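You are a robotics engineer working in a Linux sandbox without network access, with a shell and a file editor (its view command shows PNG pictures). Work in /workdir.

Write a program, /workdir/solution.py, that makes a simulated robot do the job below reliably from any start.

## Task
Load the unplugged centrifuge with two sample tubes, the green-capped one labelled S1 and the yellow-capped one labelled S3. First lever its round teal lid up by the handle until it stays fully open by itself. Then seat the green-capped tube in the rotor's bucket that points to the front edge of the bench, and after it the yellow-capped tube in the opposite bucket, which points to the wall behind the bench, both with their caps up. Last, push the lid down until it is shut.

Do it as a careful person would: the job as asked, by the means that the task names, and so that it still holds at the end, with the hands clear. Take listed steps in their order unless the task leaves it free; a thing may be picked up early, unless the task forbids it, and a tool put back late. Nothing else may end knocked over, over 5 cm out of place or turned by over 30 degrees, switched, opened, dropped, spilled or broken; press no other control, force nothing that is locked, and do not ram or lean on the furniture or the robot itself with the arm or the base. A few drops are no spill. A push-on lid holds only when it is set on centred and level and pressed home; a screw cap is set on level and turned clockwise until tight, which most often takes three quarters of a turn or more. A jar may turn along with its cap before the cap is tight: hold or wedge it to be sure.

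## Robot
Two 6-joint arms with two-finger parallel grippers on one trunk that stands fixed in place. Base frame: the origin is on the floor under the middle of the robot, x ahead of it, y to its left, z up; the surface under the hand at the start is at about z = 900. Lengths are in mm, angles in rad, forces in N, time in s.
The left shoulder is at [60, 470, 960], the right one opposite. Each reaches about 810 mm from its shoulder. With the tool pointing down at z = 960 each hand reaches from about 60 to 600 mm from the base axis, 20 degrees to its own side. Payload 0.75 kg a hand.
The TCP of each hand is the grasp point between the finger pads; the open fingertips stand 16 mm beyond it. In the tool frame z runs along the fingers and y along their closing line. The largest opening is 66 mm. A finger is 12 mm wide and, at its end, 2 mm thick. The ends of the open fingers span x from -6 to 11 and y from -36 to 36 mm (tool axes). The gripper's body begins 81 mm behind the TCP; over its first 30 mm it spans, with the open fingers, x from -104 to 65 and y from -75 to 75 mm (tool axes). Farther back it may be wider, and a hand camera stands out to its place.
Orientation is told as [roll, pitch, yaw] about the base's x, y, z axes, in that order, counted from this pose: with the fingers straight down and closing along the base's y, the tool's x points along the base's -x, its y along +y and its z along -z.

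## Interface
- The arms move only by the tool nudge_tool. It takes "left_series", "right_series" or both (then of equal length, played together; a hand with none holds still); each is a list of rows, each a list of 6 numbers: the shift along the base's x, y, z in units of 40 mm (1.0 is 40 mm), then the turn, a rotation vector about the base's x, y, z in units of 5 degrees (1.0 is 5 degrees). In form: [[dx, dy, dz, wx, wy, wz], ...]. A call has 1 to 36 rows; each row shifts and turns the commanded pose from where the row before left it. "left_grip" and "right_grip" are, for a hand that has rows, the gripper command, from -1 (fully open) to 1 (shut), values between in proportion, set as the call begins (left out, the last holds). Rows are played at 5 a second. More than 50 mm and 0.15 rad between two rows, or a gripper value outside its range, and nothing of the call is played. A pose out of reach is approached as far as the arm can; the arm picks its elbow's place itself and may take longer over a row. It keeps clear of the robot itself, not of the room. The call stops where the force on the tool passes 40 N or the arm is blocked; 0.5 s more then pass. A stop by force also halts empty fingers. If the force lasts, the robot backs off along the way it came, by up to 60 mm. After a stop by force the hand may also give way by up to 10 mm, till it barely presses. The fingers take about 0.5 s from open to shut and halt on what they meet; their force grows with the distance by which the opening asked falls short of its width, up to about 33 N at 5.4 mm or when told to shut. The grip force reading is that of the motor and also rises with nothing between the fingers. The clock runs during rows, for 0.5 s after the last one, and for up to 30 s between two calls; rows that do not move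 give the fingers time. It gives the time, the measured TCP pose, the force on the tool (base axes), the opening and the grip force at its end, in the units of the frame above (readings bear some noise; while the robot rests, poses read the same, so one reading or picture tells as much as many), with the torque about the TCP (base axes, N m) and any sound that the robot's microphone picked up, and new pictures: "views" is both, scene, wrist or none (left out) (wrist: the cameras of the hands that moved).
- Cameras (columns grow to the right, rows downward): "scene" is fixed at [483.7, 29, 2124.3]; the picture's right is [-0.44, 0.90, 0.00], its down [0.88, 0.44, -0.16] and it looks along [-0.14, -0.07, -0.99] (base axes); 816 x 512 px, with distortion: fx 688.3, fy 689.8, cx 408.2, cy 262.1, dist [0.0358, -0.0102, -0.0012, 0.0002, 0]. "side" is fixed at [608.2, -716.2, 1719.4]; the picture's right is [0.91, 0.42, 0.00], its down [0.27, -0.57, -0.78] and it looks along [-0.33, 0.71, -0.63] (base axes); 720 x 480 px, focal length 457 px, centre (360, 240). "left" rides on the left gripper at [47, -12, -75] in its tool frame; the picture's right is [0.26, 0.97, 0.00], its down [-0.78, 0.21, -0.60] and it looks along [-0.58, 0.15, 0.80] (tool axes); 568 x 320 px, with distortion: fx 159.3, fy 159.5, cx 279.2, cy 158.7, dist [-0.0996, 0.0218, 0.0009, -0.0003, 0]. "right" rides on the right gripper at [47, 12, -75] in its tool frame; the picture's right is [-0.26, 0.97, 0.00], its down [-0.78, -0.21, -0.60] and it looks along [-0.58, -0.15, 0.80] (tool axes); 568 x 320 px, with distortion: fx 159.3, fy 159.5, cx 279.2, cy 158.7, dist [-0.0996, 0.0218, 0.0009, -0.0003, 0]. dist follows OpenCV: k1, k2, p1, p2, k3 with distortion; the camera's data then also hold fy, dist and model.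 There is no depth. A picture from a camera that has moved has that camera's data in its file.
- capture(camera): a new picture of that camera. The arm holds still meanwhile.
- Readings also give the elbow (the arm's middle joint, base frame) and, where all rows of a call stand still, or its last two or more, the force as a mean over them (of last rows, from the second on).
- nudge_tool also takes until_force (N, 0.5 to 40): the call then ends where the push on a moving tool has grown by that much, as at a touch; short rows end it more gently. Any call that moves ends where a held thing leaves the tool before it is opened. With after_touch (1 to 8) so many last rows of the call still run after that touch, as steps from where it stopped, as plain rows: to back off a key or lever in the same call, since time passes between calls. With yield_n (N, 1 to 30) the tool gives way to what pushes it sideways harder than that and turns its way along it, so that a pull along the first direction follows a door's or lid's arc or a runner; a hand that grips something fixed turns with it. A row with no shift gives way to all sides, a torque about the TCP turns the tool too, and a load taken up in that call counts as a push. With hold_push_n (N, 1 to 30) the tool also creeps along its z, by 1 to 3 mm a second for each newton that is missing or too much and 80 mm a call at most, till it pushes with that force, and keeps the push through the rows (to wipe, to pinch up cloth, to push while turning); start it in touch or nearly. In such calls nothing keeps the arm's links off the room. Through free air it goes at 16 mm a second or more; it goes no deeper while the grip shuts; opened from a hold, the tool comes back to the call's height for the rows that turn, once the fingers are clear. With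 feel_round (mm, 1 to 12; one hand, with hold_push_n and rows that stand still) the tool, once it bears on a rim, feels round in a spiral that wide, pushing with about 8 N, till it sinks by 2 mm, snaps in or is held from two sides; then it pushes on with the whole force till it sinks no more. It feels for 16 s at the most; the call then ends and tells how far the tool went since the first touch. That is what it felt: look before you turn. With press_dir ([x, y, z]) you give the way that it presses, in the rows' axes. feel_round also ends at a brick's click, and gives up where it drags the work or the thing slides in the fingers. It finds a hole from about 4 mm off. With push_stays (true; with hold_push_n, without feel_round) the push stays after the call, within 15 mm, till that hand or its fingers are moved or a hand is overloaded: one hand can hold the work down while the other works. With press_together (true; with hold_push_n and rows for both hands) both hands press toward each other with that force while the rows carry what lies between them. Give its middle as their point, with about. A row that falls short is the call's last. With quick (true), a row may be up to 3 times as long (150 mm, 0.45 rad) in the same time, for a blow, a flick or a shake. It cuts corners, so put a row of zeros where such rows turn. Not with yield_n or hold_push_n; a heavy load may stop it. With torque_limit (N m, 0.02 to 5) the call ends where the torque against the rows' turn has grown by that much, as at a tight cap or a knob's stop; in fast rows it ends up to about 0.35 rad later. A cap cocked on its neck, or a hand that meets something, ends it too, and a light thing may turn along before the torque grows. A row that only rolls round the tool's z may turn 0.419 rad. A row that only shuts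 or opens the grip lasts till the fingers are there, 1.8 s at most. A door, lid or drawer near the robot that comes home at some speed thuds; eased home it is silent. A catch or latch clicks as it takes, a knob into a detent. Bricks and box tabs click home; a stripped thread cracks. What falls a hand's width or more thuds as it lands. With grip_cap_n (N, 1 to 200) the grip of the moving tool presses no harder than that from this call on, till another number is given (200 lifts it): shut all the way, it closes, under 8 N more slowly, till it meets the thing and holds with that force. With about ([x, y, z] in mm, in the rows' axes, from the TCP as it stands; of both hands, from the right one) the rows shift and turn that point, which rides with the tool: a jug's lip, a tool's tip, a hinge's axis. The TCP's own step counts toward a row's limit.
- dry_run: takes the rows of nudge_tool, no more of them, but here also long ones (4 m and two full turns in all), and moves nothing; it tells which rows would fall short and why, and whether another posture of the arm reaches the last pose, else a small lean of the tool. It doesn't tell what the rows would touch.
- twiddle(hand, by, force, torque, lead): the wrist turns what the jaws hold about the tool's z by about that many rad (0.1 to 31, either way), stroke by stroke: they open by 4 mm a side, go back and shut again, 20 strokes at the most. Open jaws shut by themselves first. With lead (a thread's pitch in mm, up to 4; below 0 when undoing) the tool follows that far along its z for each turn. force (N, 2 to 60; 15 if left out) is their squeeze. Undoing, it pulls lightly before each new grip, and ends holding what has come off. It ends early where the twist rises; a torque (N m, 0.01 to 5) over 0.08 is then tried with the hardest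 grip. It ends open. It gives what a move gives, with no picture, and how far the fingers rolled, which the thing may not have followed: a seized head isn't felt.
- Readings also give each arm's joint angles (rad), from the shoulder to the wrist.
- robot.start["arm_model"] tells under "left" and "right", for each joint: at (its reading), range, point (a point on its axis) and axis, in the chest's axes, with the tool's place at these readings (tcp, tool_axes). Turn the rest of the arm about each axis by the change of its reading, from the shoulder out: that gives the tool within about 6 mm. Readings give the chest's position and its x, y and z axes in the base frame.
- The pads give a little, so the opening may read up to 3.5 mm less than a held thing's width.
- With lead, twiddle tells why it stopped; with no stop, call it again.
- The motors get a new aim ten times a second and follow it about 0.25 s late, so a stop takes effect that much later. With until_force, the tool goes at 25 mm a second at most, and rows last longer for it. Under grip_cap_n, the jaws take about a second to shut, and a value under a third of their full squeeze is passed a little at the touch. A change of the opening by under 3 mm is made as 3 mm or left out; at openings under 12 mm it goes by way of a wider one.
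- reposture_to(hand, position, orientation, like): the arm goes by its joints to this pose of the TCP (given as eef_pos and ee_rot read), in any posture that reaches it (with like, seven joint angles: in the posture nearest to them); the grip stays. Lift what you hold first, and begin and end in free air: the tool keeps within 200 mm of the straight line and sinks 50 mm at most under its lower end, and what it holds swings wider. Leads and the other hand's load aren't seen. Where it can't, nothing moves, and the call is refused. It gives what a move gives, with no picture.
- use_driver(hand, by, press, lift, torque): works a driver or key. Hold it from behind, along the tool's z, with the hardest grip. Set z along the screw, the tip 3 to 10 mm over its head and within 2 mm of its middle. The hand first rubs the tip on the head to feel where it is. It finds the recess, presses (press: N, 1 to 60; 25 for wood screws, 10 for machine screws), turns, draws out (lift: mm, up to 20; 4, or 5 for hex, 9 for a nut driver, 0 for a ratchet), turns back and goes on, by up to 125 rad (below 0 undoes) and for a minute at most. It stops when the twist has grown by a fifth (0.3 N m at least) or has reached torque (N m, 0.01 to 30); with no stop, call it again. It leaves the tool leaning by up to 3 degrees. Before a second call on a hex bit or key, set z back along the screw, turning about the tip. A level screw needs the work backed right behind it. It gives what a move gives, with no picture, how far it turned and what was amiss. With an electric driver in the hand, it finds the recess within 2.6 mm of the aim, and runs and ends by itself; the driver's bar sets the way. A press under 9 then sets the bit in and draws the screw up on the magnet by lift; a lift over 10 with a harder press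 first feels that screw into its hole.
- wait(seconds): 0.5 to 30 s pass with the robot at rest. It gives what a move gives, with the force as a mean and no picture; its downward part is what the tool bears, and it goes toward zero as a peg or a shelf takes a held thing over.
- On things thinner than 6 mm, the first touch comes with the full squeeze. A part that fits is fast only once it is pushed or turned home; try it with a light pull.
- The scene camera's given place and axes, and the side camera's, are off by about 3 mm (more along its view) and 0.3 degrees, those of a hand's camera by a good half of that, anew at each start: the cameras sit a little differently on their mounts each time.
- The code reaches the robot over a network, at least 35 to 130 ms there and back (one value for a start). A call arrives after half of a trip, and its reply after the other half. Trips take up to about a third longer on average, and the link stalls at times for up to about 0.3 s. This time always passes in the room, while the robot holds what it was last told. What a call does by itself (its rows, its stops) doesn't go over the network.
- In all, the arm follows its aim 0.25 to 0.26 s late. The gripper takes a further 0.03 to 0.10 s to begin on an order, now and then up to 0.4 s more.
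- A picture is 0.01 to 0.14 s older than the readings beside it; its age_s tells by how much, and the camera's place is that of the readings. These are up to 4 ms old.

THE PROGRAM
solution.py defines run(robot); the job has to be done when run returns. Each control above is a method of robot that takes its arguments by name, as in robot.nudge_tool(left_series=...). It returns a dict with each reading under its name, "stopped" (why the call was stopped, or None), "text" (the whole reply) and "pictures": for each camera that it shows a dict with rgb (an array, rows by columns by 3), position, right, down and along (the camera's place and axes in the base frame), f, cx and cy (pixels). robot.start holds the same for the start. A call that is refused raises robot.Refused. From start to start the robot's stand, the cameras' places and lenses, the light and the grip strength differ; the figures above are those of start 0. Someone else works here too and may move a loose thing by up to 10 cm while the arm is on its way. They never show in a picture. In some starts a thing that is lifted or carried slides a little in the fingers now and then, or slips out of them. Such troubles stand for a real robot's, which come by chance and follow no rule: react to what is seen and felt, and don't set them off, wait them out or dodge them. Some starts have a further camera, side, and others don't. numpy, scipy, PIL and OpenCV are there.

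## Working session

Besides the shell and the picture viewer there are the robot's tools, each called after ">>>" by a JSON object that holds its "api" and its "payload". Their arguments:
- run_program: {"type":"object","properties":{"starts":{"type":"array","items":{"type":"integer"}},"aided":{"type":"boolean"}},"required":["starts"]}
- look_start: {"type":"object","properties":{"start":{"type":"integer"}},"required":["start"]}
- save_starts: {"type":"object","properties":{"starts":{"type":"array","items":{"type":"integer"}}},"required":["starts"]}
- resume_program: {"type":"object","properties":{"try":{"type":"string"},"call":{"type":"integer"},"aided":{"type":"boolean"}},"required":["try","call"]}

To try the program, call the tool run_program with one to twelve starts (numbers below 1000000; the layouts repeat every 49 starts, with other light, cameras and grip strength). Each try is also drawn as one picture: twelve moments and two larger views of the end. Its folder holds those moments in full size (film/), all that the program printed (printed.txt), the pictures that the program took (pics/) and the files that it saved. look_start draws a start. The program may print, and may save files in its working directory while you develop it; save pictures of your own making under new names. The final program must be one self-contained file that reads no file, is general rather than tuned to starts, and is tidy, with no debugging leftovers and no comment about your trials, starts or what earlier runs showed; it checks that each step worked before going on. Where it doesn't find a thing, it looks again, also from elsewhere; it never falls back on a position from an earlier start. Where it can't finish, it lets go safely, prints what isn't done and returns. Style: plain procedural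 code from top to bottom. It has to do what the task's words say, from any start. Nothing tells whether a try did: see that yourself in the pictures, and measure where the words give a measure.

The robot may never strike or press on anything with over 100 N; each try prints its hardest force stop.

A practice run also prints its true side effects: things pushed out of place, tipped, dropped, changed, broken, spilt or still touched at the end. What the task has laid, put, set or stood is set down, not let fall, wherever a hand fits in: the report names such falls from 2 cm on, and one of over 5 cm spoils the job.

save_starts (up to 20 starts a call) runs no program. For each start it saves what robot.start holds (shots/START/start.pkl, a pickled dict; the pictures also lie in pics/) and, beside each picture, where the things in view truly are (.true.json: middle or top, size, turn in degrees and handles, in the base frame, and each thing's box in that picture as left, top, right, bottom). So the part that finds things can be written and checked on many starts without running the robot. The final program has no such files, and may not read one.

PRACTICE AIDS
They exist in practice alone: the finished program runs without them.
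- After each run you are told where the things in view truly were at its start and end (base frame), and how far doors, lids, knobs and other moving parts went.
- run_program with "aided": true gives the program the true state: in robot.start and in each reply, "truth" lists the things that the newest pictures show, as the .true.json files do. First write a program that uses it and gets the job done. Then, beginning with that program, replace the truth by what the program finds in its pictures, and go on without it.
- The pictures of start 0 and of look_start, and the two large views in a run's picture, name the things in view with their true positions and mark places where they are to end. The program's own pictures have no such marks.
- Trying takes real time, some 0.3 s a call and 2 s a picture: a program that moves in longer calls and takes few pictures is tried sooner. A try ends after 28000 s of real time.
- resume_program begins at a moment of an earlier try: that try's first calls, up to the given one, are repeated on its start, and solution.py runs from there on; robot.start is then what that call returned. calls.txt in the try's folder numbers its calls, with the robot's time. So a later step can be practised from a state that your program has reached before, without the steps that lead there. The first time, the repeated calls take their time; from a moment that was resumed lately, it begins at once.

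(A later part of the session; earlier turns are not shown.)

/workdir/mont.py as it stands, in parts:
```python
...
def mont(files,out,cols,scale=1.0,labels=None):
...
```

```bash
cd /workdir && cat src/e_find.py src/f_arm.py src/g_lid.py src/h_tubes.py; ls src dev
```

```text
# ---------------------------------------------------------------- finding things in a picture

HUES = {"teal": (165, 205), "orange": (18, 56), "green": (100, 165), "yellow": (43, 75)}


def coloured(view, colour):
    """The mask of the pixels of that colour, once the picture's colour cast is taken out."""
    rgb = cv2.GaussianBlur(view["rgb"], (0, 0), 0.8)
    plain = np.vstack([rgb[(rgb.max(axis=2) < 245) & (rgb.min(axis=2) > 0.6 * rgb.max(axis=2) + 5)], np.ones(3)])
    cast = np.median(plain / plain.mean(axis=1, keepdims=True), axis=0).astype(np.float32)
    hue, saturation, value = cv2.split(cv2.cvtColor(rgb / cast, cv2.COLOR_RGB2HSV))
    low, high = HUES[colour]
    return (hue > low) & (hue < high) & (saturation > 0.28) & (value > 25) & (view["hidden"] == 0)


def patches(view, colour, height):
    """The patches of a colour, largest first, each as points at that height."""
    mask = cv2.morphologyEx(coloured(view, colour).astype(np.uint8), cv2.MORPH_OPEN, np.ones((3, 3)))
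    mask = cv2.morphologyEx(mask, cv2.MORPH_CLOSE, np.ones((7, 7)))
    contours = sorted(cv2.findContours(mask, cv2.RETR_EXTERNAL, cv2.CHAIN_APPROX_NONE)[0], key=cv2.contourArea)
    return [at_height(view, contour, height)[:, :2].astype(np.float32) for contour in contours[:-5:-1]]


def on_bench(place, angle):
    return pose([place[0], place[1], BENCH], turn(angle * Z))


def fit_on_bench(view, outline, guess, spread):
    """The pose of a thing that stands on the bench near guess, and the share of its outline that is seen."""
    def moved(values):
        return guess @ pose([values[0], values[1], 0], turn(values[2] * Z))

    fit = fit_outlines(lambda values: [outline(seen_from(moved(values), view))], spread)
    return moved(fit["values"]), fit["share"]


def find_centrifuge(view):
    """The pose of the centrifuge with its lid shut, or None."""
    for points in patches(view, "teal", BENCH + LID_HEIGHT):
        middle, radius = cv2.minEnclosingCircle(points)
        if 0.8 < radius / LID_RADIUS < 1.4:
            found, _ = fit_on_bench(view, lid_outline, on_bench(middle, 0), [12, 12, 1e-3])
            turned = [found @ pose(0, turn(angle * Z)) for angle in np.radians(np.arange(-180, 180, 4))]
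            found = max(turned, key=lambda guess: match(*handle_outline(seen_from(guess, view))))
            found, share = fit_on_bench(view, lid_outline, found, [3, 3, 0.08])
            if share > 0.3:
                return found
    return None


def find_stand(view):
    for points in patches(view, "orange", BENCH + STAND_SIZE[2]):
        middle, (width, depth), degrees = cv2.minAreaRect(points)
        if 0.7 < max(width, depth) / STAND_SIZE[1] < 1.4:
            angle = wrapped(np.radians(degrees + 90 * (width > depth)), np.pi)
            found, share = fit_on_bench(view, stand_outline, on_bench(middle, angle), [6, 6, 0.06])
            if share > 0.4:
                return found
    return None


def cap_spots(view, colour, distance):
    """The pixels that look most like the middle of a cap of that colour so far away, best first."""
    size = CAP_RADIUS * view["focal"][0] / distance
    greenness = -(view["rgb"] @ LESS_GREEN) / (view["rgb"].mean(axis=2) + 30)
    strength = (greenness * coloured(view, colour)).astype(np.float32)
    spots = cv2.GaussianBlur(strength, (0, 0), 0.5 * size) - 1.2 * cv2.GaussianBlur(strength, (0, 0), 1.2 * size)
    rows, columns = np.nonzero((spots == cv2.dilate(spots, np.ones((9, 9)))) & (spots > 0.015))
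    return np.column_stack([columns, rows])[np.argsort(-spots[rows, columns])]


def lying(place, angle):
    """The pose of a lying tube whose cap is at that place and points that way."""
    return pose_along(place, heading(angle), heading(angle - np.pi / 2))


def over_stand(stand, point):
    return bool(np.all(np.abs(apply(inverse(stand), point)[:2]) < STAND_SIZE[:2] / 2))


def find_lying_tube(view, colour, stand, within=350):
    """The pose of the tube of that colour on the stand or on the bench round it, or None."""
    guesses = []
    for pixel in cap_spots(view, colour, length(eye(view) - stand[:3, 3]))[:8]:
        for support in (0, STAND_SIZE[2]):
            cap = at_height(view, pixel, BENCH + support + TUBE_RADIUS + 0.5)[0]
            tubes = [lying(cap, angle) for angle in np.radians(np.arange(0, 360, 4))]
            tubes = [tube for tube in tubes if over_stand(stand, apply(tube, TUBE_FOOT / 2 * Z)) == (support > 0)]
            if length(cap - stand[:3, 3]) < within:
                guesses += [(match(*tube_outline(seen_from(tube, view))), tube) for tube in tubes]
    best, best_share = None, 0.35
    for _, guess in sorted(guesses, key=lambda entry: -entry[0])[:8]:
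        def moved(values):
            return motion([values[0], values[1], 0], values[2] * Z, guess[:3, 3]) @ guess

        fit = fit_outlines(lambda values: [tube_outline(seen_from(moved(values), view))], [2, 2, 0.08], 0)
        if fit["share"] > best_share:
            best, best_share = moved(fit["values"]), fit["share"]
    return best

# ---------------------------------------------------------------- moving the arms
# An arm's "read" pose is what its motors tell; its "pose" is that with the "error" that its camera has shown.

JOINTS = [0, 1, 3, 4, 5, 6]
JOINT_PLAY = np.array([3, 28, 10, 4, 5, 4]) / 1000      # how far a joint's aim reverses before the joint does
JOINT_SAG = np.array([-1, -14, -13, 2, 6, 0]) / 1000    # aim minus reading in the middle of that play
HAND_LENGTH = 200.0
WRIST_REACH = 595.0
FIRST_LOOK = np.repeat([7.0, 0.05], 3)                  # how far a hand may be from its supposed pose
NEXT_LOOK = np.repeat([2.5, 0.015], 3)


def make_arm(robot, hand):
    start = robot.start
    model = start["arm_model"][hand]
    chest = pose(start["chest position"], turn(turn_vector(np.transpose(start["chest axes"]))))
    arm = {"robot": robot, "hand": hand, "sag": JOINT_SAG.copy(), "side": np.zeros(6), "error": np.zeros(6),
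           "home": np.array(model["at"])[JOINTS], "range": np.array(model["range"])[JOINTS],
           "points": apply(chest, model["point"])[JOINTS], "axes": unit(model["axis"])[JOINTS] @ chest[:3, :3].T,
           "tool": chest @ pose(model["tcp"], turn(turn_vector(np.transpose(model["tool_axes"]))))}
    take_reading(arm, start)
    arm["command"], arm["shoulder"] = arm["read"], arm["points"][1]
    view = seen_from(arm["read"], make_view(start["pictures"][hand]))
    fit = fit_outlines(lambda shift: [finger_outline(moved_view(view, pose(shift)))], [1.5] * 3)
    arm["given mount"], arm["mount"] = view["pose"], pose(fit["values"] * (fit["share"] > 0.4)) @ view["pose"]
    return arm


def displaced(frame, values):
    """The pose shifted by the first three values and turned about its own origin by the next three."""
    return motion(values[:3], values[3:6], frame[:3, 3]) @ frame


def difference(start, goal):
    """The six values that displace one pose to another."""
    return np.r_[goal[:3, 3] - start[:3, 3], turn_vector(goal[:3, :3] @ start[:3, :3].T)]


def take_reading(arm, reply):
    hand = arm["hand"]
    axes = Rotation.from_euler("xyz", reply[hand + "_ee_rot"]).as_matrix() @ np.diag([-1.0, 1.0, -1.0])
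    arm["read"] = pose(reply[hand + "_eef_pos"], axes)
    arm["pose"] = displaced(arm["read"], arm["error"])
    arm["joints"] = posture_for(arm, arm["pose"], np.array(reply[hand + "_joint angles"])[JOINTS])
    arm["opening"] = reply[hand + "_finger_gap"]


def read_pose(arm, joints):
    """The tool's read pose in a posture, and its Jacobian (metres and rad)."""
    frame, axes, points = np.eye(4), [], []
    for axis, point, angle in zip(arm["axes"], arm["points"], joints - arm["home"]):
        axes.append(frame[:3, :3] @ axis)
        points.append(apply(frame, point))
        frame = frame @ motion(0, axis * angle, point)
    tool = frame @ arm["tool"]
    return tool, np.hstack([np.cross(axes, tool[:3, 3] - points) / 1000, axes]).T


def posture_for(arm, goal, near=None):
    """The joint angles for a pose, next to the given ones or else with the elbow up and the wrist untwisted."""
    if near is None:
        near = [bearing(apply(goal, -HAND_LENGTH * Z) - arm["shoulder"]) * arm["axes"][0, 2], 0.2, 1.5, 0, 0.8, 0]
    joints, goal = np.array(near, float), displaced(goal, -arm["error"])
    for _ in range(80):
        tool, jacobian = read_pose(arm, joints)
        miss = difference(tool, goal) / np.repeat([1000, 1], 3)
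        step = np.linalg.solve(jacobian.T @ jacobian + 1e-5 * np.eye(6), jacobian.T @ miss)
        if np.abs(step).max() < 1e-6:
            break
        joints = np.clip(joints + step * min(1.0, 0.25 / np.abs(step).max()), *arm["range"].T)
    return joints


def stretch(arm, goal):
    """How far the wrist is from the shoulder with the tool in that pose."""
    return length(apply(goal, -HAND_LENGTH * Z) - arm["shoulder"])


def steps_between(start, goal, pace):
    change = difference(start, goal)
    return max(length(change[:3]) / pace, length(change[3:]) / min(pace / 200, 0.12))


def play(arm, aims, **options):
    """Commands the poses one after the other. Gives the reason if the robot stopped on the way."""
    rows = []
    for aim in aims:
        count = int(steps_between(arm["command"], aim, 45)) + 1
        rows += [(difference(arm["command"], aim) / np.repeat([40, np.radians(5)], 3) / count).tolist()] * count
        arm["command"] = aim
    rows.append([0.0] * 6)
    for first in range(0, len(rows), 36):
        reply = arm["robot"].nudge_tool(**{arm["hand"] + "_series": rows[first:first + 36]}, **options)
        take_reading(arm, reply)
        if reply["stopped"]:
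            arm["command"] = arm["read"]
            return reply["stopped"]
    return None


def drive(arm, postures):
    """Moves through the postures, with each joint aimed beyond its sag and play."""
    aims, previous = [], arm["joints"]
    for joints in postures:
        arm["side"] = np.clip(arm["side"] + (joints - previous) / 0.002, -1, 1)
        aims.append(read_pose(arm, joints + arm["sag"] + arm["side"] * JOINT_PLAY / 2)[0])
        previous = joints
    return play(arm, aims)


def swing(arm, goals, pace=30):
    """Goes through the poses, all joints turning evenly from one to the next."""
    postures, arm["sag"] = [arm["joints"]], JOINT_SAG.copy()
    for goal in goals:
        start, end = postures[-1], posture_for(arm, goal)
        way = [read_pose(arm, joints)[0] for joints in np.linspace(start, end, 9)]
        count = max(8 * max(steps_between(a, b, pace) for a, b in zip(way, way[1:])), np.abs(end - start).max() / 0.15)
        postures += list(np.linspace(start, end, int(count) + 2)[1:])
    return drive(arm, postures[1:])


def follow(arm, goals):
    """Goes through poses that lie close together."""
    postures = [arm["joints"]]
    for goal in goals:
        postures.append(posture_for(arm, goal, postures[-1]))
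    return drive(arm, postures[1:])


def slide(arm, goal, pace=20):
    """Goes to a pose in a straight line."""
    start = arm["pose"]
    parts = np.linspace(0, 1, int(steps_between(start, goal, pace)) + 2)[1:]
    return follow(arm, [displaced(start, part * difference(start, goal)) for part in parts])


def settle(arm, goal, pace=20, within=1.5):
    """Slides to a pose in free air and corrects what the soft joints leave over."""
    stopped = slide(arm, goal, pace)
    for _ in range(4):
        miss = difference(arm["pose"], goal)
        if stopped or max(length(miss[:3]), 100 * length(miss[3:])) < within:
            break
        joints = posture_for(arm, goal, arm["joints"])
        arm["sag"] = np.clip(arm["sag"] + 0.7 * (joints - arm["joints"]), JOINT_SAG - 0.04, JOINT_SAG + 0.04)
        stopped = drive(arm, [joints])
    return stopped


def grip(arm, opening, force=200):
    """Sets the fingers and gives the opening at which they came to rest."""
    order = {arm["hand"] + "_grip": 1 - 2 * opening / FULL_OPENING, "grip_cap_n": force}
    play(arm, [arm["command"]] * 5, **order)
    return arm["opening"]


def backed(frame, distance):
    return frame @ pose(-distance * Z)


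def raised(frame, height):
    return pose(height * Z) @ frame


def leaning(place, angle, tilt, roll=0.0):
    """The tool's pose with its fingers tilted from straight down toward a heading."""
    z = heading(angle) * np.sin(tilt) - Z * np.cos(tilt)
    return pose_along(place, z, heading(angle + np.pi / 2)) @ pose(0, turn(roll * Z))


def look(arm):
    """A picture from the hand's camera, in the tool's frame and with the fingers hidden."""
    view = make_view(arm["robot"].capture(camera=arm["hand"])["pictures"][arm["hand"]])
    arm["read"] = view["pose"] @ inverse(arm["given mount"])
    arm["pose"] = displaced(arm["read"], arm["error"])
    return hiding(dict(view, pose=arm["mount"]), finger_solids(arm["opening"]), 2)


def believe(arm, tool):
    """Takes that for the tool's true pose."""
    arm["pose"], arm["error"] = tool, difference(arm["read"], tool)


def locate_hand(arm, view, outline, thing, spread, needed=0.3):
    """Corrects the hand's pose by a thing of known pose in its picture. Tells whether the thing was seen."""
    fit = fit_outlines(lambda values: [outline(seen_from(thing, moved_view(view, displaced(arm["pose"], values))))],
                       spread)
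    seen = fit["share"] > needed and fit["support"] > 15
    if seen:
        believe(arm, displaced(arm["pose"], fit["values"]))
    return seen

# ---------------------------------------------------------------- the lid

LID_FULLY_OPEN = np.radians(100)
HANDLE_HOLD = HANDLE - 15 * X
PUSH_SPOT = np.array([-10.0, -50.0, 173.0])


def handle_grasp(arm, centrifuge, angle):
    """The tool's pose on the handle of the lid opened by angle. It turns less than the lid, round the bar."""
    along = unit(HANDLE - apply(inverse(centrifuge), arm["shoulder"]))[0]
    slope = np.radians(38 - np.interp(np.degrees(angle), [0, 20, 40, 100], [0, 20, 34, 45]))
    z = along * X - np.sqrt(1 - along ** 2) * (np.cos(slope) * Y + np.sin(slope) * Z)
    return centrifuge @ pose_along(apply(lid_turn(angle), HANDLE_HOLD), z, np.cross(X, z))


def lid_push(arm, centrifuge, angle):
    """The tool's pose with its fingertips on the outside of the lid opened by angle."""
    spot = apply(centrifuge @ lid_turn(angle), PUSH_SPOT)
    part = np.clip(angle / LID_FULLY_OPEN, 0, 1)
    toward = (1 - 0.55 * part) * unit(apply(centrifuge, PUSH_SPOT) - arm["shoulder"]) - 0.55 * part * centrifuge[:3, 1]
    return backed(leaning(spot, bearing(toward), np.radians(50 + 40 * part)), 17)


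def lid_angle(centrifuge, point, on_lid):
    """The lid's angle when the spot on_lid of it is at that point."""
    now, shut = apply(inverse(centrifuge), point) - HINGE, on_lid - HINGE
    return np.arctan2(now[2], -now[1]) - np.arctan2(shut[2], -shut[1])

# ---------------------------------------------------------------- the tubes

PAD = np.array([3.0, 0.0, 9.0])
dev:
harness.py
lib0.py
p1.py
p2.py
t1.py
t2.py
t3.py
t4.py
t5.py
t6.py

src:
a_geometry.py
b_vision.py
d_shapes.py
e_find.py
f_arm.py
g_lid.py
h_tubes.py
```

```bash
cd /workdir && cat dev/p1.py dev/p2.py dv.py cam.py mont.py pr.sh; cat x1.py
```

```text
def main(robot):
    R=make_arm(robot,'right');L=make_arm(robot,'left')
    C=np.array(truth('centrifuge lid')[0]['centre'])-[0,1,1063]
    t=np.radians(22);z=np.array([np.sin(t),0,-np.cos(t)])
    for y in (-250,-370):
        G=pose_along(C+[-3,y,938]-8*z,z,Y)
        for back in (90,35):
            g=G@pose([-15 if back>50 else 0,0,-back])
            if back>50: swing(R,posture_for(R,g,R['joints']));grip(R,66)
            settle(R,g);show(R,g);robot.capture(camera='right')
        grip(R,36)
        settle(R,G,8,2.5);show(R,G);robot.capture(camera='right')
        grip(R,0,20);show(R,G,'gripped')
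        g=pose([0,0,50])@G;slide(R,g,10);show(R,g,'up');robot.capture(camera='right')
        for k in range(3):
            for p in ([-40,40,120],[0,0,60]):
                g=pose(p)@G;slide(R,g,10);show(R,g,'carry')
        robot.capture(camera='right')
        g=motion([-70,0,-26] if y>-300 else [-10,-90,-26],[0,0,0.9 if y>-300 else -0.6],G[:3,3])@G
        slide(R,pose([0,0,80])@g);settle(R,g,8,3);grip(R,36);slide(R,g@pose([0,0,-40]),10);grip(R,66);robot.capture(camera='right')
        slide(R,g@pose([-15,0,-110]),10);robot.capture(camera='right')
    swing(R,R['home']);robot.capture(camera='scene')
def main(robot):
    R=make_arm(robot,'right');L=make_arm(robot,'left')
    c=find_centrifuge(make_view(robot.start['pictures']['scene']));print(c[:3,3])
    G=handle_grasp(L,c,0)
    swing(L,[raised(backed(G,100),25)])
    v=look(L);print(locate_hand(L,v,lid_outline,c,FIRST_LOOK),L['error'][:3],np.degrees(L['error'][3:]))
    settle(L,raised(backed(G,45),5),within=4)
    v=look(L);print(locate_hand(L,v,lid_outline,c,NEXT_LOOK),L['error'][:3],np.degrees(L['error'][3:]))
    grip(L,30);settle(L,G,10,2.5);show(L,G);look(L)
    grip(L,0,20);show(L,G)
    t0=0;L['sag']=JOINT_SAG.copy()
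    for t in [10,20,35,50,65,80,92,97,100,103,106]:
        st=follow(L,[handle_grasp(L,c,np.radians(u)) for u in np.linspace(t0,t,int((t-t0)/1.25)+1)[1:]]);t0=t
        show(L,handle_grasp(L,c,np.radians(t)),'%d %s %.1f'%(t,truth('centrifuge lid')[0]['now'],np.degrees(lid_angle(c,L['pose'][:3,3],HANDLE))))
        if st: return
    slide(L,L['pose']);grip(L,30);slide(L,backed(L['pose'],70),12);grip(L,66);look(L);robot.capture(camera='scene');grip(L,0)
    print(truth('centrifuge lid'))
    P=lid_push(L,c,np.radians(100))
    swing(L,[backed(P,70)]);settle(L,backed(P,10),within=4);show(L);look(L)
    t0=100
    for t in [80,60,40,20,10,5,2,0,-2,-4,-6,-8]:
        st=follow(L,[lid_push(L,c,np.radians(u)) for u in np.linspace(t0,t,int((t0-t)/1.5)+3)[1:]]);t0=t
        show(L,lid_push(L,c,np.radians(t)),'%d %s %.1f'%(t,truth('centrifuge lid')[0]['now'],np.degrees(lid_angle(c,apply(L['pose'],17*Z),PUSH_SPOT))))
        if t in(80,40,0): robot.capture(camera='side')
        if st: break
    slide(L,raised(backed(L['pose'],60),40));look(L)
    print(truth('centrifuge lid'))
import glob,os,sys,json,pickle,time

for f in sorted(glob.glob('/workdir/src/*.py')): exec(compile(open(f).read(),f,'exec'))
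from mont import mont
from cam import loadpic,load,centre,STARTS
def draw(view,edges,s=2,im=None,col=(0,0,255)):
    if im is None:
        im=view['rgb'][:,:,::-1].copy(); im[view['hidden']>0]=im[view['hidden']>0]*0.8+(40,0,0)
        im=cv2.resize(im.clip(0,255).astype('uint8'),None,fx=s,fy=s,interpolation=cv2.INTER_CUBIC)
    px,n,w=traced(view,edges); ok=(w>0)&in_sight(view,px[None])[0]
    for u in (px[ok]+.5)*s-.5: cv2.circle(im,tuple(np.round(u*16).astype(int)),12,col,-1,cv2.LINE_AA,4)
    return im
import numpy as np,cv2,pickle,json
def KD(p):
    K=np.array([[p['f'],0,p['cx']],[0,p.get('fy',p['f']),p['cy']],[0,0,1.]])
    return K,np.array(p.get('dist',[0]*5),float)
def RR(p): return np.array([p['right'],p['down'],p['along']],float)
def proj(p,P):
    P=np.atleast_2d(np.array(P,float)); K,D=KD(p)
    c=(P-np.array(p['position']))@RR(p).T
    return cv2.projectPoints(c,np.zeros(3),np.zeros(3),K,D)[0].reshape(-1,2)
def load(s): return pickle.load(open(f'shots/{s}/start.pkl','rb'))
def loadpic(f):
    p=json.load(open(f.replace('.png','.json'))); p['rgb']=cv2.imread(f)[:,:,::-1].copy()
    for k in ['position','right','down','along']: p[k]=np.array(p[k],float)
    return p
def crop(p,P,w,h,s):
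    u,v=proj(p,P)[0]
    M=np.array([[s,0,w/2-u*s],[0,s,h/2-v*s]])
    return cv2.warpAffine(p['rgb'][:,:,::-1],M,(w,h),flags=cv2.INTER_CUBIC)
import os
STARTS=sorted(int(x) for x in os.listdir('/workdir/shots'))
def centre(s):
    th=json.load(open(f'/workdir/shots/{s%49}/pics/000_scene.true.json'))['things']
    c=[t for t in th if t['name']=='centrifuge lid'][0]['centre']
    return np.array([c[0],c[1]-1,0.])
def rect(p,O,U,V,w,h):
    O,U,V=map(lambda a:np.array(a,float),(O,U,V))
    j,i=np.meshgrid(np.arange(w)-w/2,np.arange(h)-h/2)
    P=O+j.reshape(-1,1)*U+i.reshape(-1,1)*V
    c=(P-np.array(p['position']))@RR(p).T
    x=c[:,0]/c[:,2];y=c[:,1]/c[:,2];K,D=KD(p);r2=x*x+y*y
    k=1+D[0]*r2+D[1]*r2*r2
    u=(x*k+2*D[2]*x*y+D[3]*(r2+2*x*x))*K[0,0]+K[0,2];v=(y*k+D[2]*(r2+2*y*y)+2*D[3]*x*y)*K[1,1]+K[1,2]
    return cv2.remap(p['rgb'][:,:,::-1].copy(),u.reshape(h,w).astype('f'),v.reshape(h,w).astype('f'),cv2.INTER_CUBIC)
def grid(im,s,step=20):
    h,w=im.shape[:2]
    for k in range(-20,21):
        x=int(w/2+k*step*s);y=int(h/2+k*step*s)
        if 0<=x<w: cv2.putText(im,str(k*step),(x-8,10),0,0.33,(0,0,255),1)
        if 0<=y<h: cv2.putText(im,str(k*step),(0,y+3),0,0.33,(0,0,255),1)
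        for m in range(-20,21):
            cv2.circle(im,(x,int(h/2+m*step*s)),1,(0,0,255),-1)
    return im
def circ(c,r,a=(1,0,0),b=(0,1,0),n=60):
    t=np.linspace(0,2*np.pi,n)[:,None]
    return np.array(c,float)+r*np.cos(t)*np.array(a)+r*np.sin(t)*np.array(b)
def seg(a,b,n=12): return np.linspace(np.array(a,float),np.array(b,float),n)
def overlay(p,curves,s=2,col=(0,0,255),im=None):
    if im is None: im=cv2.resize(p['rgb'][:,:,::-1],None,fx=s,fy=s,interpolation=cv2.INTER_CUBIC)
    for c in curves:
        c=np.atleast_2d(c)
        q=(c-p['position'])@RR(p).T; ok=(q[:,2]>5)&(np.hypot(q[:,0],q[:,1])<2.4*q[:,2])
        if not ok.any(): continue
        for u in (proj(p,c[ok])+0.5)*s-0.5: cv2.circle(im,tuple(np.round(u*16).astype(int)),12,col,-1,cv2.LINE_AA,4)
    return im
def ray(p,uv):
    K,D=KD(p)
    x=cv2.undistortPointsIter(np.array(uv,float).reshape(-1,1,2),K,D,None,None,(3,50,1e-9)).reshape(-1,2)
    d=np.c_[x,np.ones(len(x))]@RR(p); return d/np.linalg.norm(d,axis=1)[:,None]
def tri(obs):
    A=np.zeros((3,3));b=np.zeros(3)
    for p,uv in obs:
        d=ray(p,uv)[0];M=np.eye(3)-np.outer(d,d);A+=M;b+=M@p['position']
    return np.linalg.solve(A,b)
def onz(p,uv,z):
    d=ray(p,uv);return p['position']+d*((z-p['position'][2])/d[:,2])[:,None]
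np.set_printoptions(precision=1,suppress=True,linewidth=200)
import sys,cv2,numpy as np
def mont(files,out,cols,scale=1.0,labels=None):
    ims=[]
    for i,f in enumerate(files):
        im=cv2.imread(f) if isinstance(f,str) else f.copy()
        im=cv2.resize(im,None,fx=scale,fy=scale,interpolation=cv2.INTER_AREA if scale<1 else cv2.INTER_CUBIC)
        if labels: cv2.putText(im,str(labels[i]),(4,16),0,0.55,(0,255,255),1)
        ims.append(im)
    h=max(i.shape[0] for i in ims);w=max(i.shape[1] for i in ims)
    rows=(len(ims)+cols-1)//cols
    M=np.zeros((rows*h,cols*w,3),np.uint8)
    for k,i in enumerate(ims):
        M[k//cols*h:k//cols*h+i.shape[0],k%cols*w:k%cols*w+i.shape[1]]=i
    cv2.imwrite(out,M)
#!/bin/bash
grep . /workdir/runs/$1/printed.txt | tr -s ' ' | tr -d ',' | cut -c1-${2:-170}
from dv import *
d='runs/011_start2/pics/'
C=np.array([540,50,0.])
V=[make_view(loadpic(d+f+'_left.png')) for f in ['035','038','041','044','047','056']]
def chamber(view,g):
    gi,go,gz,bi,bo,bz,ri,rz,br=g
    e=eye(view)
    E=[circle_edges(gz*Z,gi,120,-LIGHTER),circle_edges(gz*Z,go,120,LIGHTER),circle_edges(rz*Z,ri,120,LIGHTER)]
    for k in range(4):
        c=br*heading(k*np.pi/2)
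        o=circle_edges(c+bz*Z,bo,24,LIGHTER);o[:,12]=~facing(o,e)
        E+=[circle_edges(c+bz*Z,bi,20,LIGHTER),o,rod_edges(c+(bz-2)*Z,c+(bz-25)*Z,bo,e,6,LIGHTER)]
    return np.vstack(E)
g0=np.array([104,111,1054,9,13,1012,100,1053,55])
for v in V: v['hidden'][135:]=1; v['pose']=pose(-C)@v['pose']
def cam(v,x): return moved_view(v,motion(x[:3],x[3:6],eye(v)))
sp=[6]*3+[.04]*3
W=[]
for v in V:
    t=time.time();f=fit_outlines(lambda x:[(cam(v,x),chamber(cam(v,x),g0))],sp);print(f['values'][:3],np.degrees(f['values'][3:]),f['share'],time.time()-t);W.append(cam(v,f['values']))
ol=lambda x:[(cam(v,x[9+6*i:]),chamber(cam(v,x[9+6*i:]),g0+x[:9])) for i,v in enumerate(W)]
f=fit_outlines(ol,[2,2,2,1,1,3,2,.01,.01]+sp*len(W),0);f=refine_outlines(ol,np.array([2,2,2,1,1,3,2,.01,.01]+sp*len(W)),f['values'])
print((g0+f['values'][:9]).round(2).tolist(),f['share'])
for v,(w,e) in zip(V,ol(f['values'])): print(eye(w)-eye(v),np.degrees(turn_vector((w['pose']@inverse(v['pose']))[:3,:3])))
mont([draw(w,e,2.5)[:380,400:1400] for w,e in ol(f['values'])][:4],'m.png',2)
```

```bash
cd /workdir && cat col.py x4.py x8.py; ls runs runs/014*; cat shots/0/*scene.true.json | head -c 3000
```

```text
from dv import *
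from scipy.spatial import cKDTree, ConvexHull
class RB: start=load(0)
ARM={h:make_arm(RB,h) for h in('left','right')}
rng=np.random.default_rng(0)
def surf(c,d=6):
    h=ConvexHull(c);P=[c]
    for s in h.simplices:
        a,b,e=c[s];n=int(np.linalg.norm(np.cross(b-a,e-a))/2/d/d)+1
        P.append(rng.dirichlet([.7]*3,n)@c[s])
    return np.vstack(P)
def handpts(h,o):
    sg=-1 if h=='left' else 1
    S=finger_solids(o)+[box((-22,-75,-110),(22,75,-81)),box((-28,-30,-215),(25,30,-110)),box((-104,-21,-125),(-60,21,-85)),box((-60,-21,-150),(-20,21,-115)),box((43,sg*4,-93),(65,sg*24,-76)),box((20,sg*4,-110),(50,sg*24,-90))]
    return np.vstack([surf(s) for s in S])
HP={(h,o):handpts(h,o) for h in ARM for o in(16,40,66)}
def armpts(h,q,o=40):
    a=ARM[h];T=read_pose(a,q)[0];F=np.eye(4);P=[]
    for ax,p,an in zip(a['axes'],a['points'],q-a['home']):
        P.append(apply(F,p));F=F@motion(0,ax*an,p)
    return np.vstack([apply(T,HP[h,o]),apply(pose_along(P[2],P[4]-P[2],Y+.01*X),FORE)])
FORE=surf(drum(28,0,300),10)
LID=np.vstack([surf(drum(117.5,1057,1070),8),surf(box((-48,-93,1066),(48,-83,1106))),surf(box((-8,-128,1025),(8,-115,1066)))])
BODY=np.vstack([surf(box((-120,-136,900),(120,136,960)),10)]+[[r*heading(a)+z*Z for a in np.linspace(0,6.28,130)] for r in(100,116) for z in range(963,1054,6)]+[[108*heading(a)+1053*Z for a in np.linspace(0,6.28,130)]]+[surf(box((-44,110,1000),(44,145,1068)))]+[surf(drum(12,980,1012))+55*heading(k*np.pi/2) for k in range(4)])
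def world(C,ang=100): return cKDTree(np.vstack([BODY,apply(motion(0,-X*np.radians(ang),np.array([0,134,1057.])),LID),surf(box((-53,-395,900),(40,-225,947)),8)])+C)
LAY={'A':(440,50,0),'B':(590,100,0),'C':(540,50,0),'D':(440,150,0)}
LAY={k:np.array(v,float) for k,v in LAY.items()}
WO={k:world(c) for k,c in LAY.items()}
def dist(t,p): return round(t.query(p,distance_upper_bound=99)[0].min().clip(0,99))
def tool(p,az,t,roll=0):
    az,t,roll=np.radians([az,t,roll])
    return pose_along(p,heading(az)*np.sin(t)-Z*np.cos(t),heading(az+np.pi/2))@pose(0,turn(roll*Z))
def sols(h,G):
    a=ARM[h];out=[]
    for q4,q5,q6 in[(0,1,0),(0,1,2),(0,1,-2),(0,-1,0),(0,-1,2),(0,-1,-2)]:
        b=bearing(apply(G,-200*Z)-a['points'][1])*a['axes'][0][2]
        q=posture_for(a,G,[b,0,1.5,q4,q5,q6]);d=difference(read_pose(a,q)[0],G)
        if length(d[0])+200*length(d[1])<1 and not any(np.abs(q-o).max()<.05 for o in out): out.append(q)
    return sorted(out,key=lambda q:abs(q[3]))
from col import *
def rightpose(L,t,g,sg):
    t,g=np.radians([t,g])
    tube=L@pose_along(9*Z,-(np.sin(t)*X+np.cos(t)*Z),Y)
    held=pose_along(9*Z+44*(np.cos(g)*X-np.sin(g)*Z),np.cos(g)*X-np.sin(g)*Z,Y)
    return tube@pose(0,turn(sg*np.pi/2*Z))@inverse(held),tube
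for off,tilt,roll in [((-80,-140,1130),72,50),((-80,-140,1130),72,60),((-80,-165,1110),78,55),((-100,-170,1100),75,55)]:
 print(off,tilt,roll)
 for k,C in LAY.items():
  H=C+off;az=np.degrees(bearing(H-ARM['left']['points'][1]))
  L=tool(H,az,tilt,roll);ql=sols('left',L)
  print(' ',k,'L',round(az),round(stretch(ARM['left'],L)),[q.round(1).tolist() for q in ql][:1],ql and dist(WO[k],armpts('left',ql[0])),ql and dist(WO[k],armpts('left',sols('left',L@pose(-70*Z))[0])))
  for t,g in[(38,0),(38,22),(55,22)]:
    R,tube=rightpose(L,t,g,0);q=posture_for(ARM['right'],R,[.5,.3,1.4,1.2,.8,.7])
    if ql: print('       ',t,g,round(stretch(ARM['right'],R)),q,'hands',dist(cKDTree(armpts('left',ql[0])),armpts('right',q)),'world',dist(WO[k],armpts('right',q)))
from col import *
L=ARM['left']
for k,C in LAY.items():
    c=on_bench(C,0);q=posture_for(L,handle_grasp(L,c,0));out=[]
    for a in range(0,106,2):
        g=handle_grasp(L,c,np.radians(a));q=posture_for(L,g,q)
        if a%20==0: out.append((a,round(stretch(L,g)),q[3:].round(2).tolist()))
    print(k,out)
    out=[]
    for a in range(100,-1,-20):
        g=lid_push(L,c,np.radians(a));q=posture_for(L,g);p=armpts('left',q,16);p=p[np.linalg.norm(p-apply(g,17*Z),axis=1)>30]
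        out.append((a,round(stretch(L,g)),q[3:].round(2).tolist(),dist(world(C,a),p)))
    print('  ',out)
runs:
004_start2
005_start2
006_start0
007_start2
008_start2
009_start2
010_start2
011_start2
012_start2
012_start5
013_start0
013_start1
013_start22
013_start36
013_start4
013_start6
014_start0
014_start1
014_start36
014_start4

runs/014_start0:
calls.txt
film
film.png
fit_002_001_0.jpg
fit_004_002_0.jpg
log.pkl
pics
printed.txt
solution.py

runs/014_start1:
calls.txt
film
film.png
fit_002_001_0.jpg
fit_004_002_0.jpg
log.pkl
pics
printed.txt
solution.py

runs/014_start36:
calls.txt
film
film.png
fit_002_001_0.jpg
fit_004_002_0.jpg
log.pkl
pics
printed.txt
solution.py

runs/014_start4:
calls.txt
film
film.png
fit_002_001_0.jpg
fit_005_002_0.jpg
log.pkl
pics
printed.txt
solution.pycat: 'shots/0/*scene.true.json': No such file or directory
```

View /workdir/start0/pics/000_side.png

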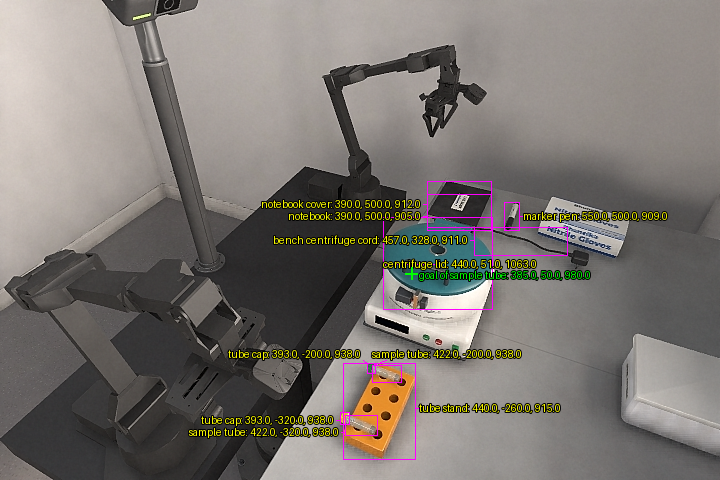

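```bash
cd /workdir && ls runs/014_start*/pics | grep left.png | tr '\n' ' '; python -c "
from mont import mont
import glob
fs=[]
for s in (0,1,4,36):
    fs+=sorted(glob.glob(f'runs/014_start{s}/pics/*_left.png'))[1:3]
mont(fs,'m.png',2,1.6,[f[5:] for f in fs])"
```

```text
000_left.png 003_left.png 005_left.png 009_left.png 031_left.png 038_left.png 060_left.png 000_left.png 003_left.png 005_left.png 013_left.png 036_left.png 042_left.png 064_left.png 000_left.png 003_left.png 005_left.png 009_left.png 000_left.png 003_left.png 006_left.png 010_left.png 033_left.png 040_left.png 062_left.png 
```

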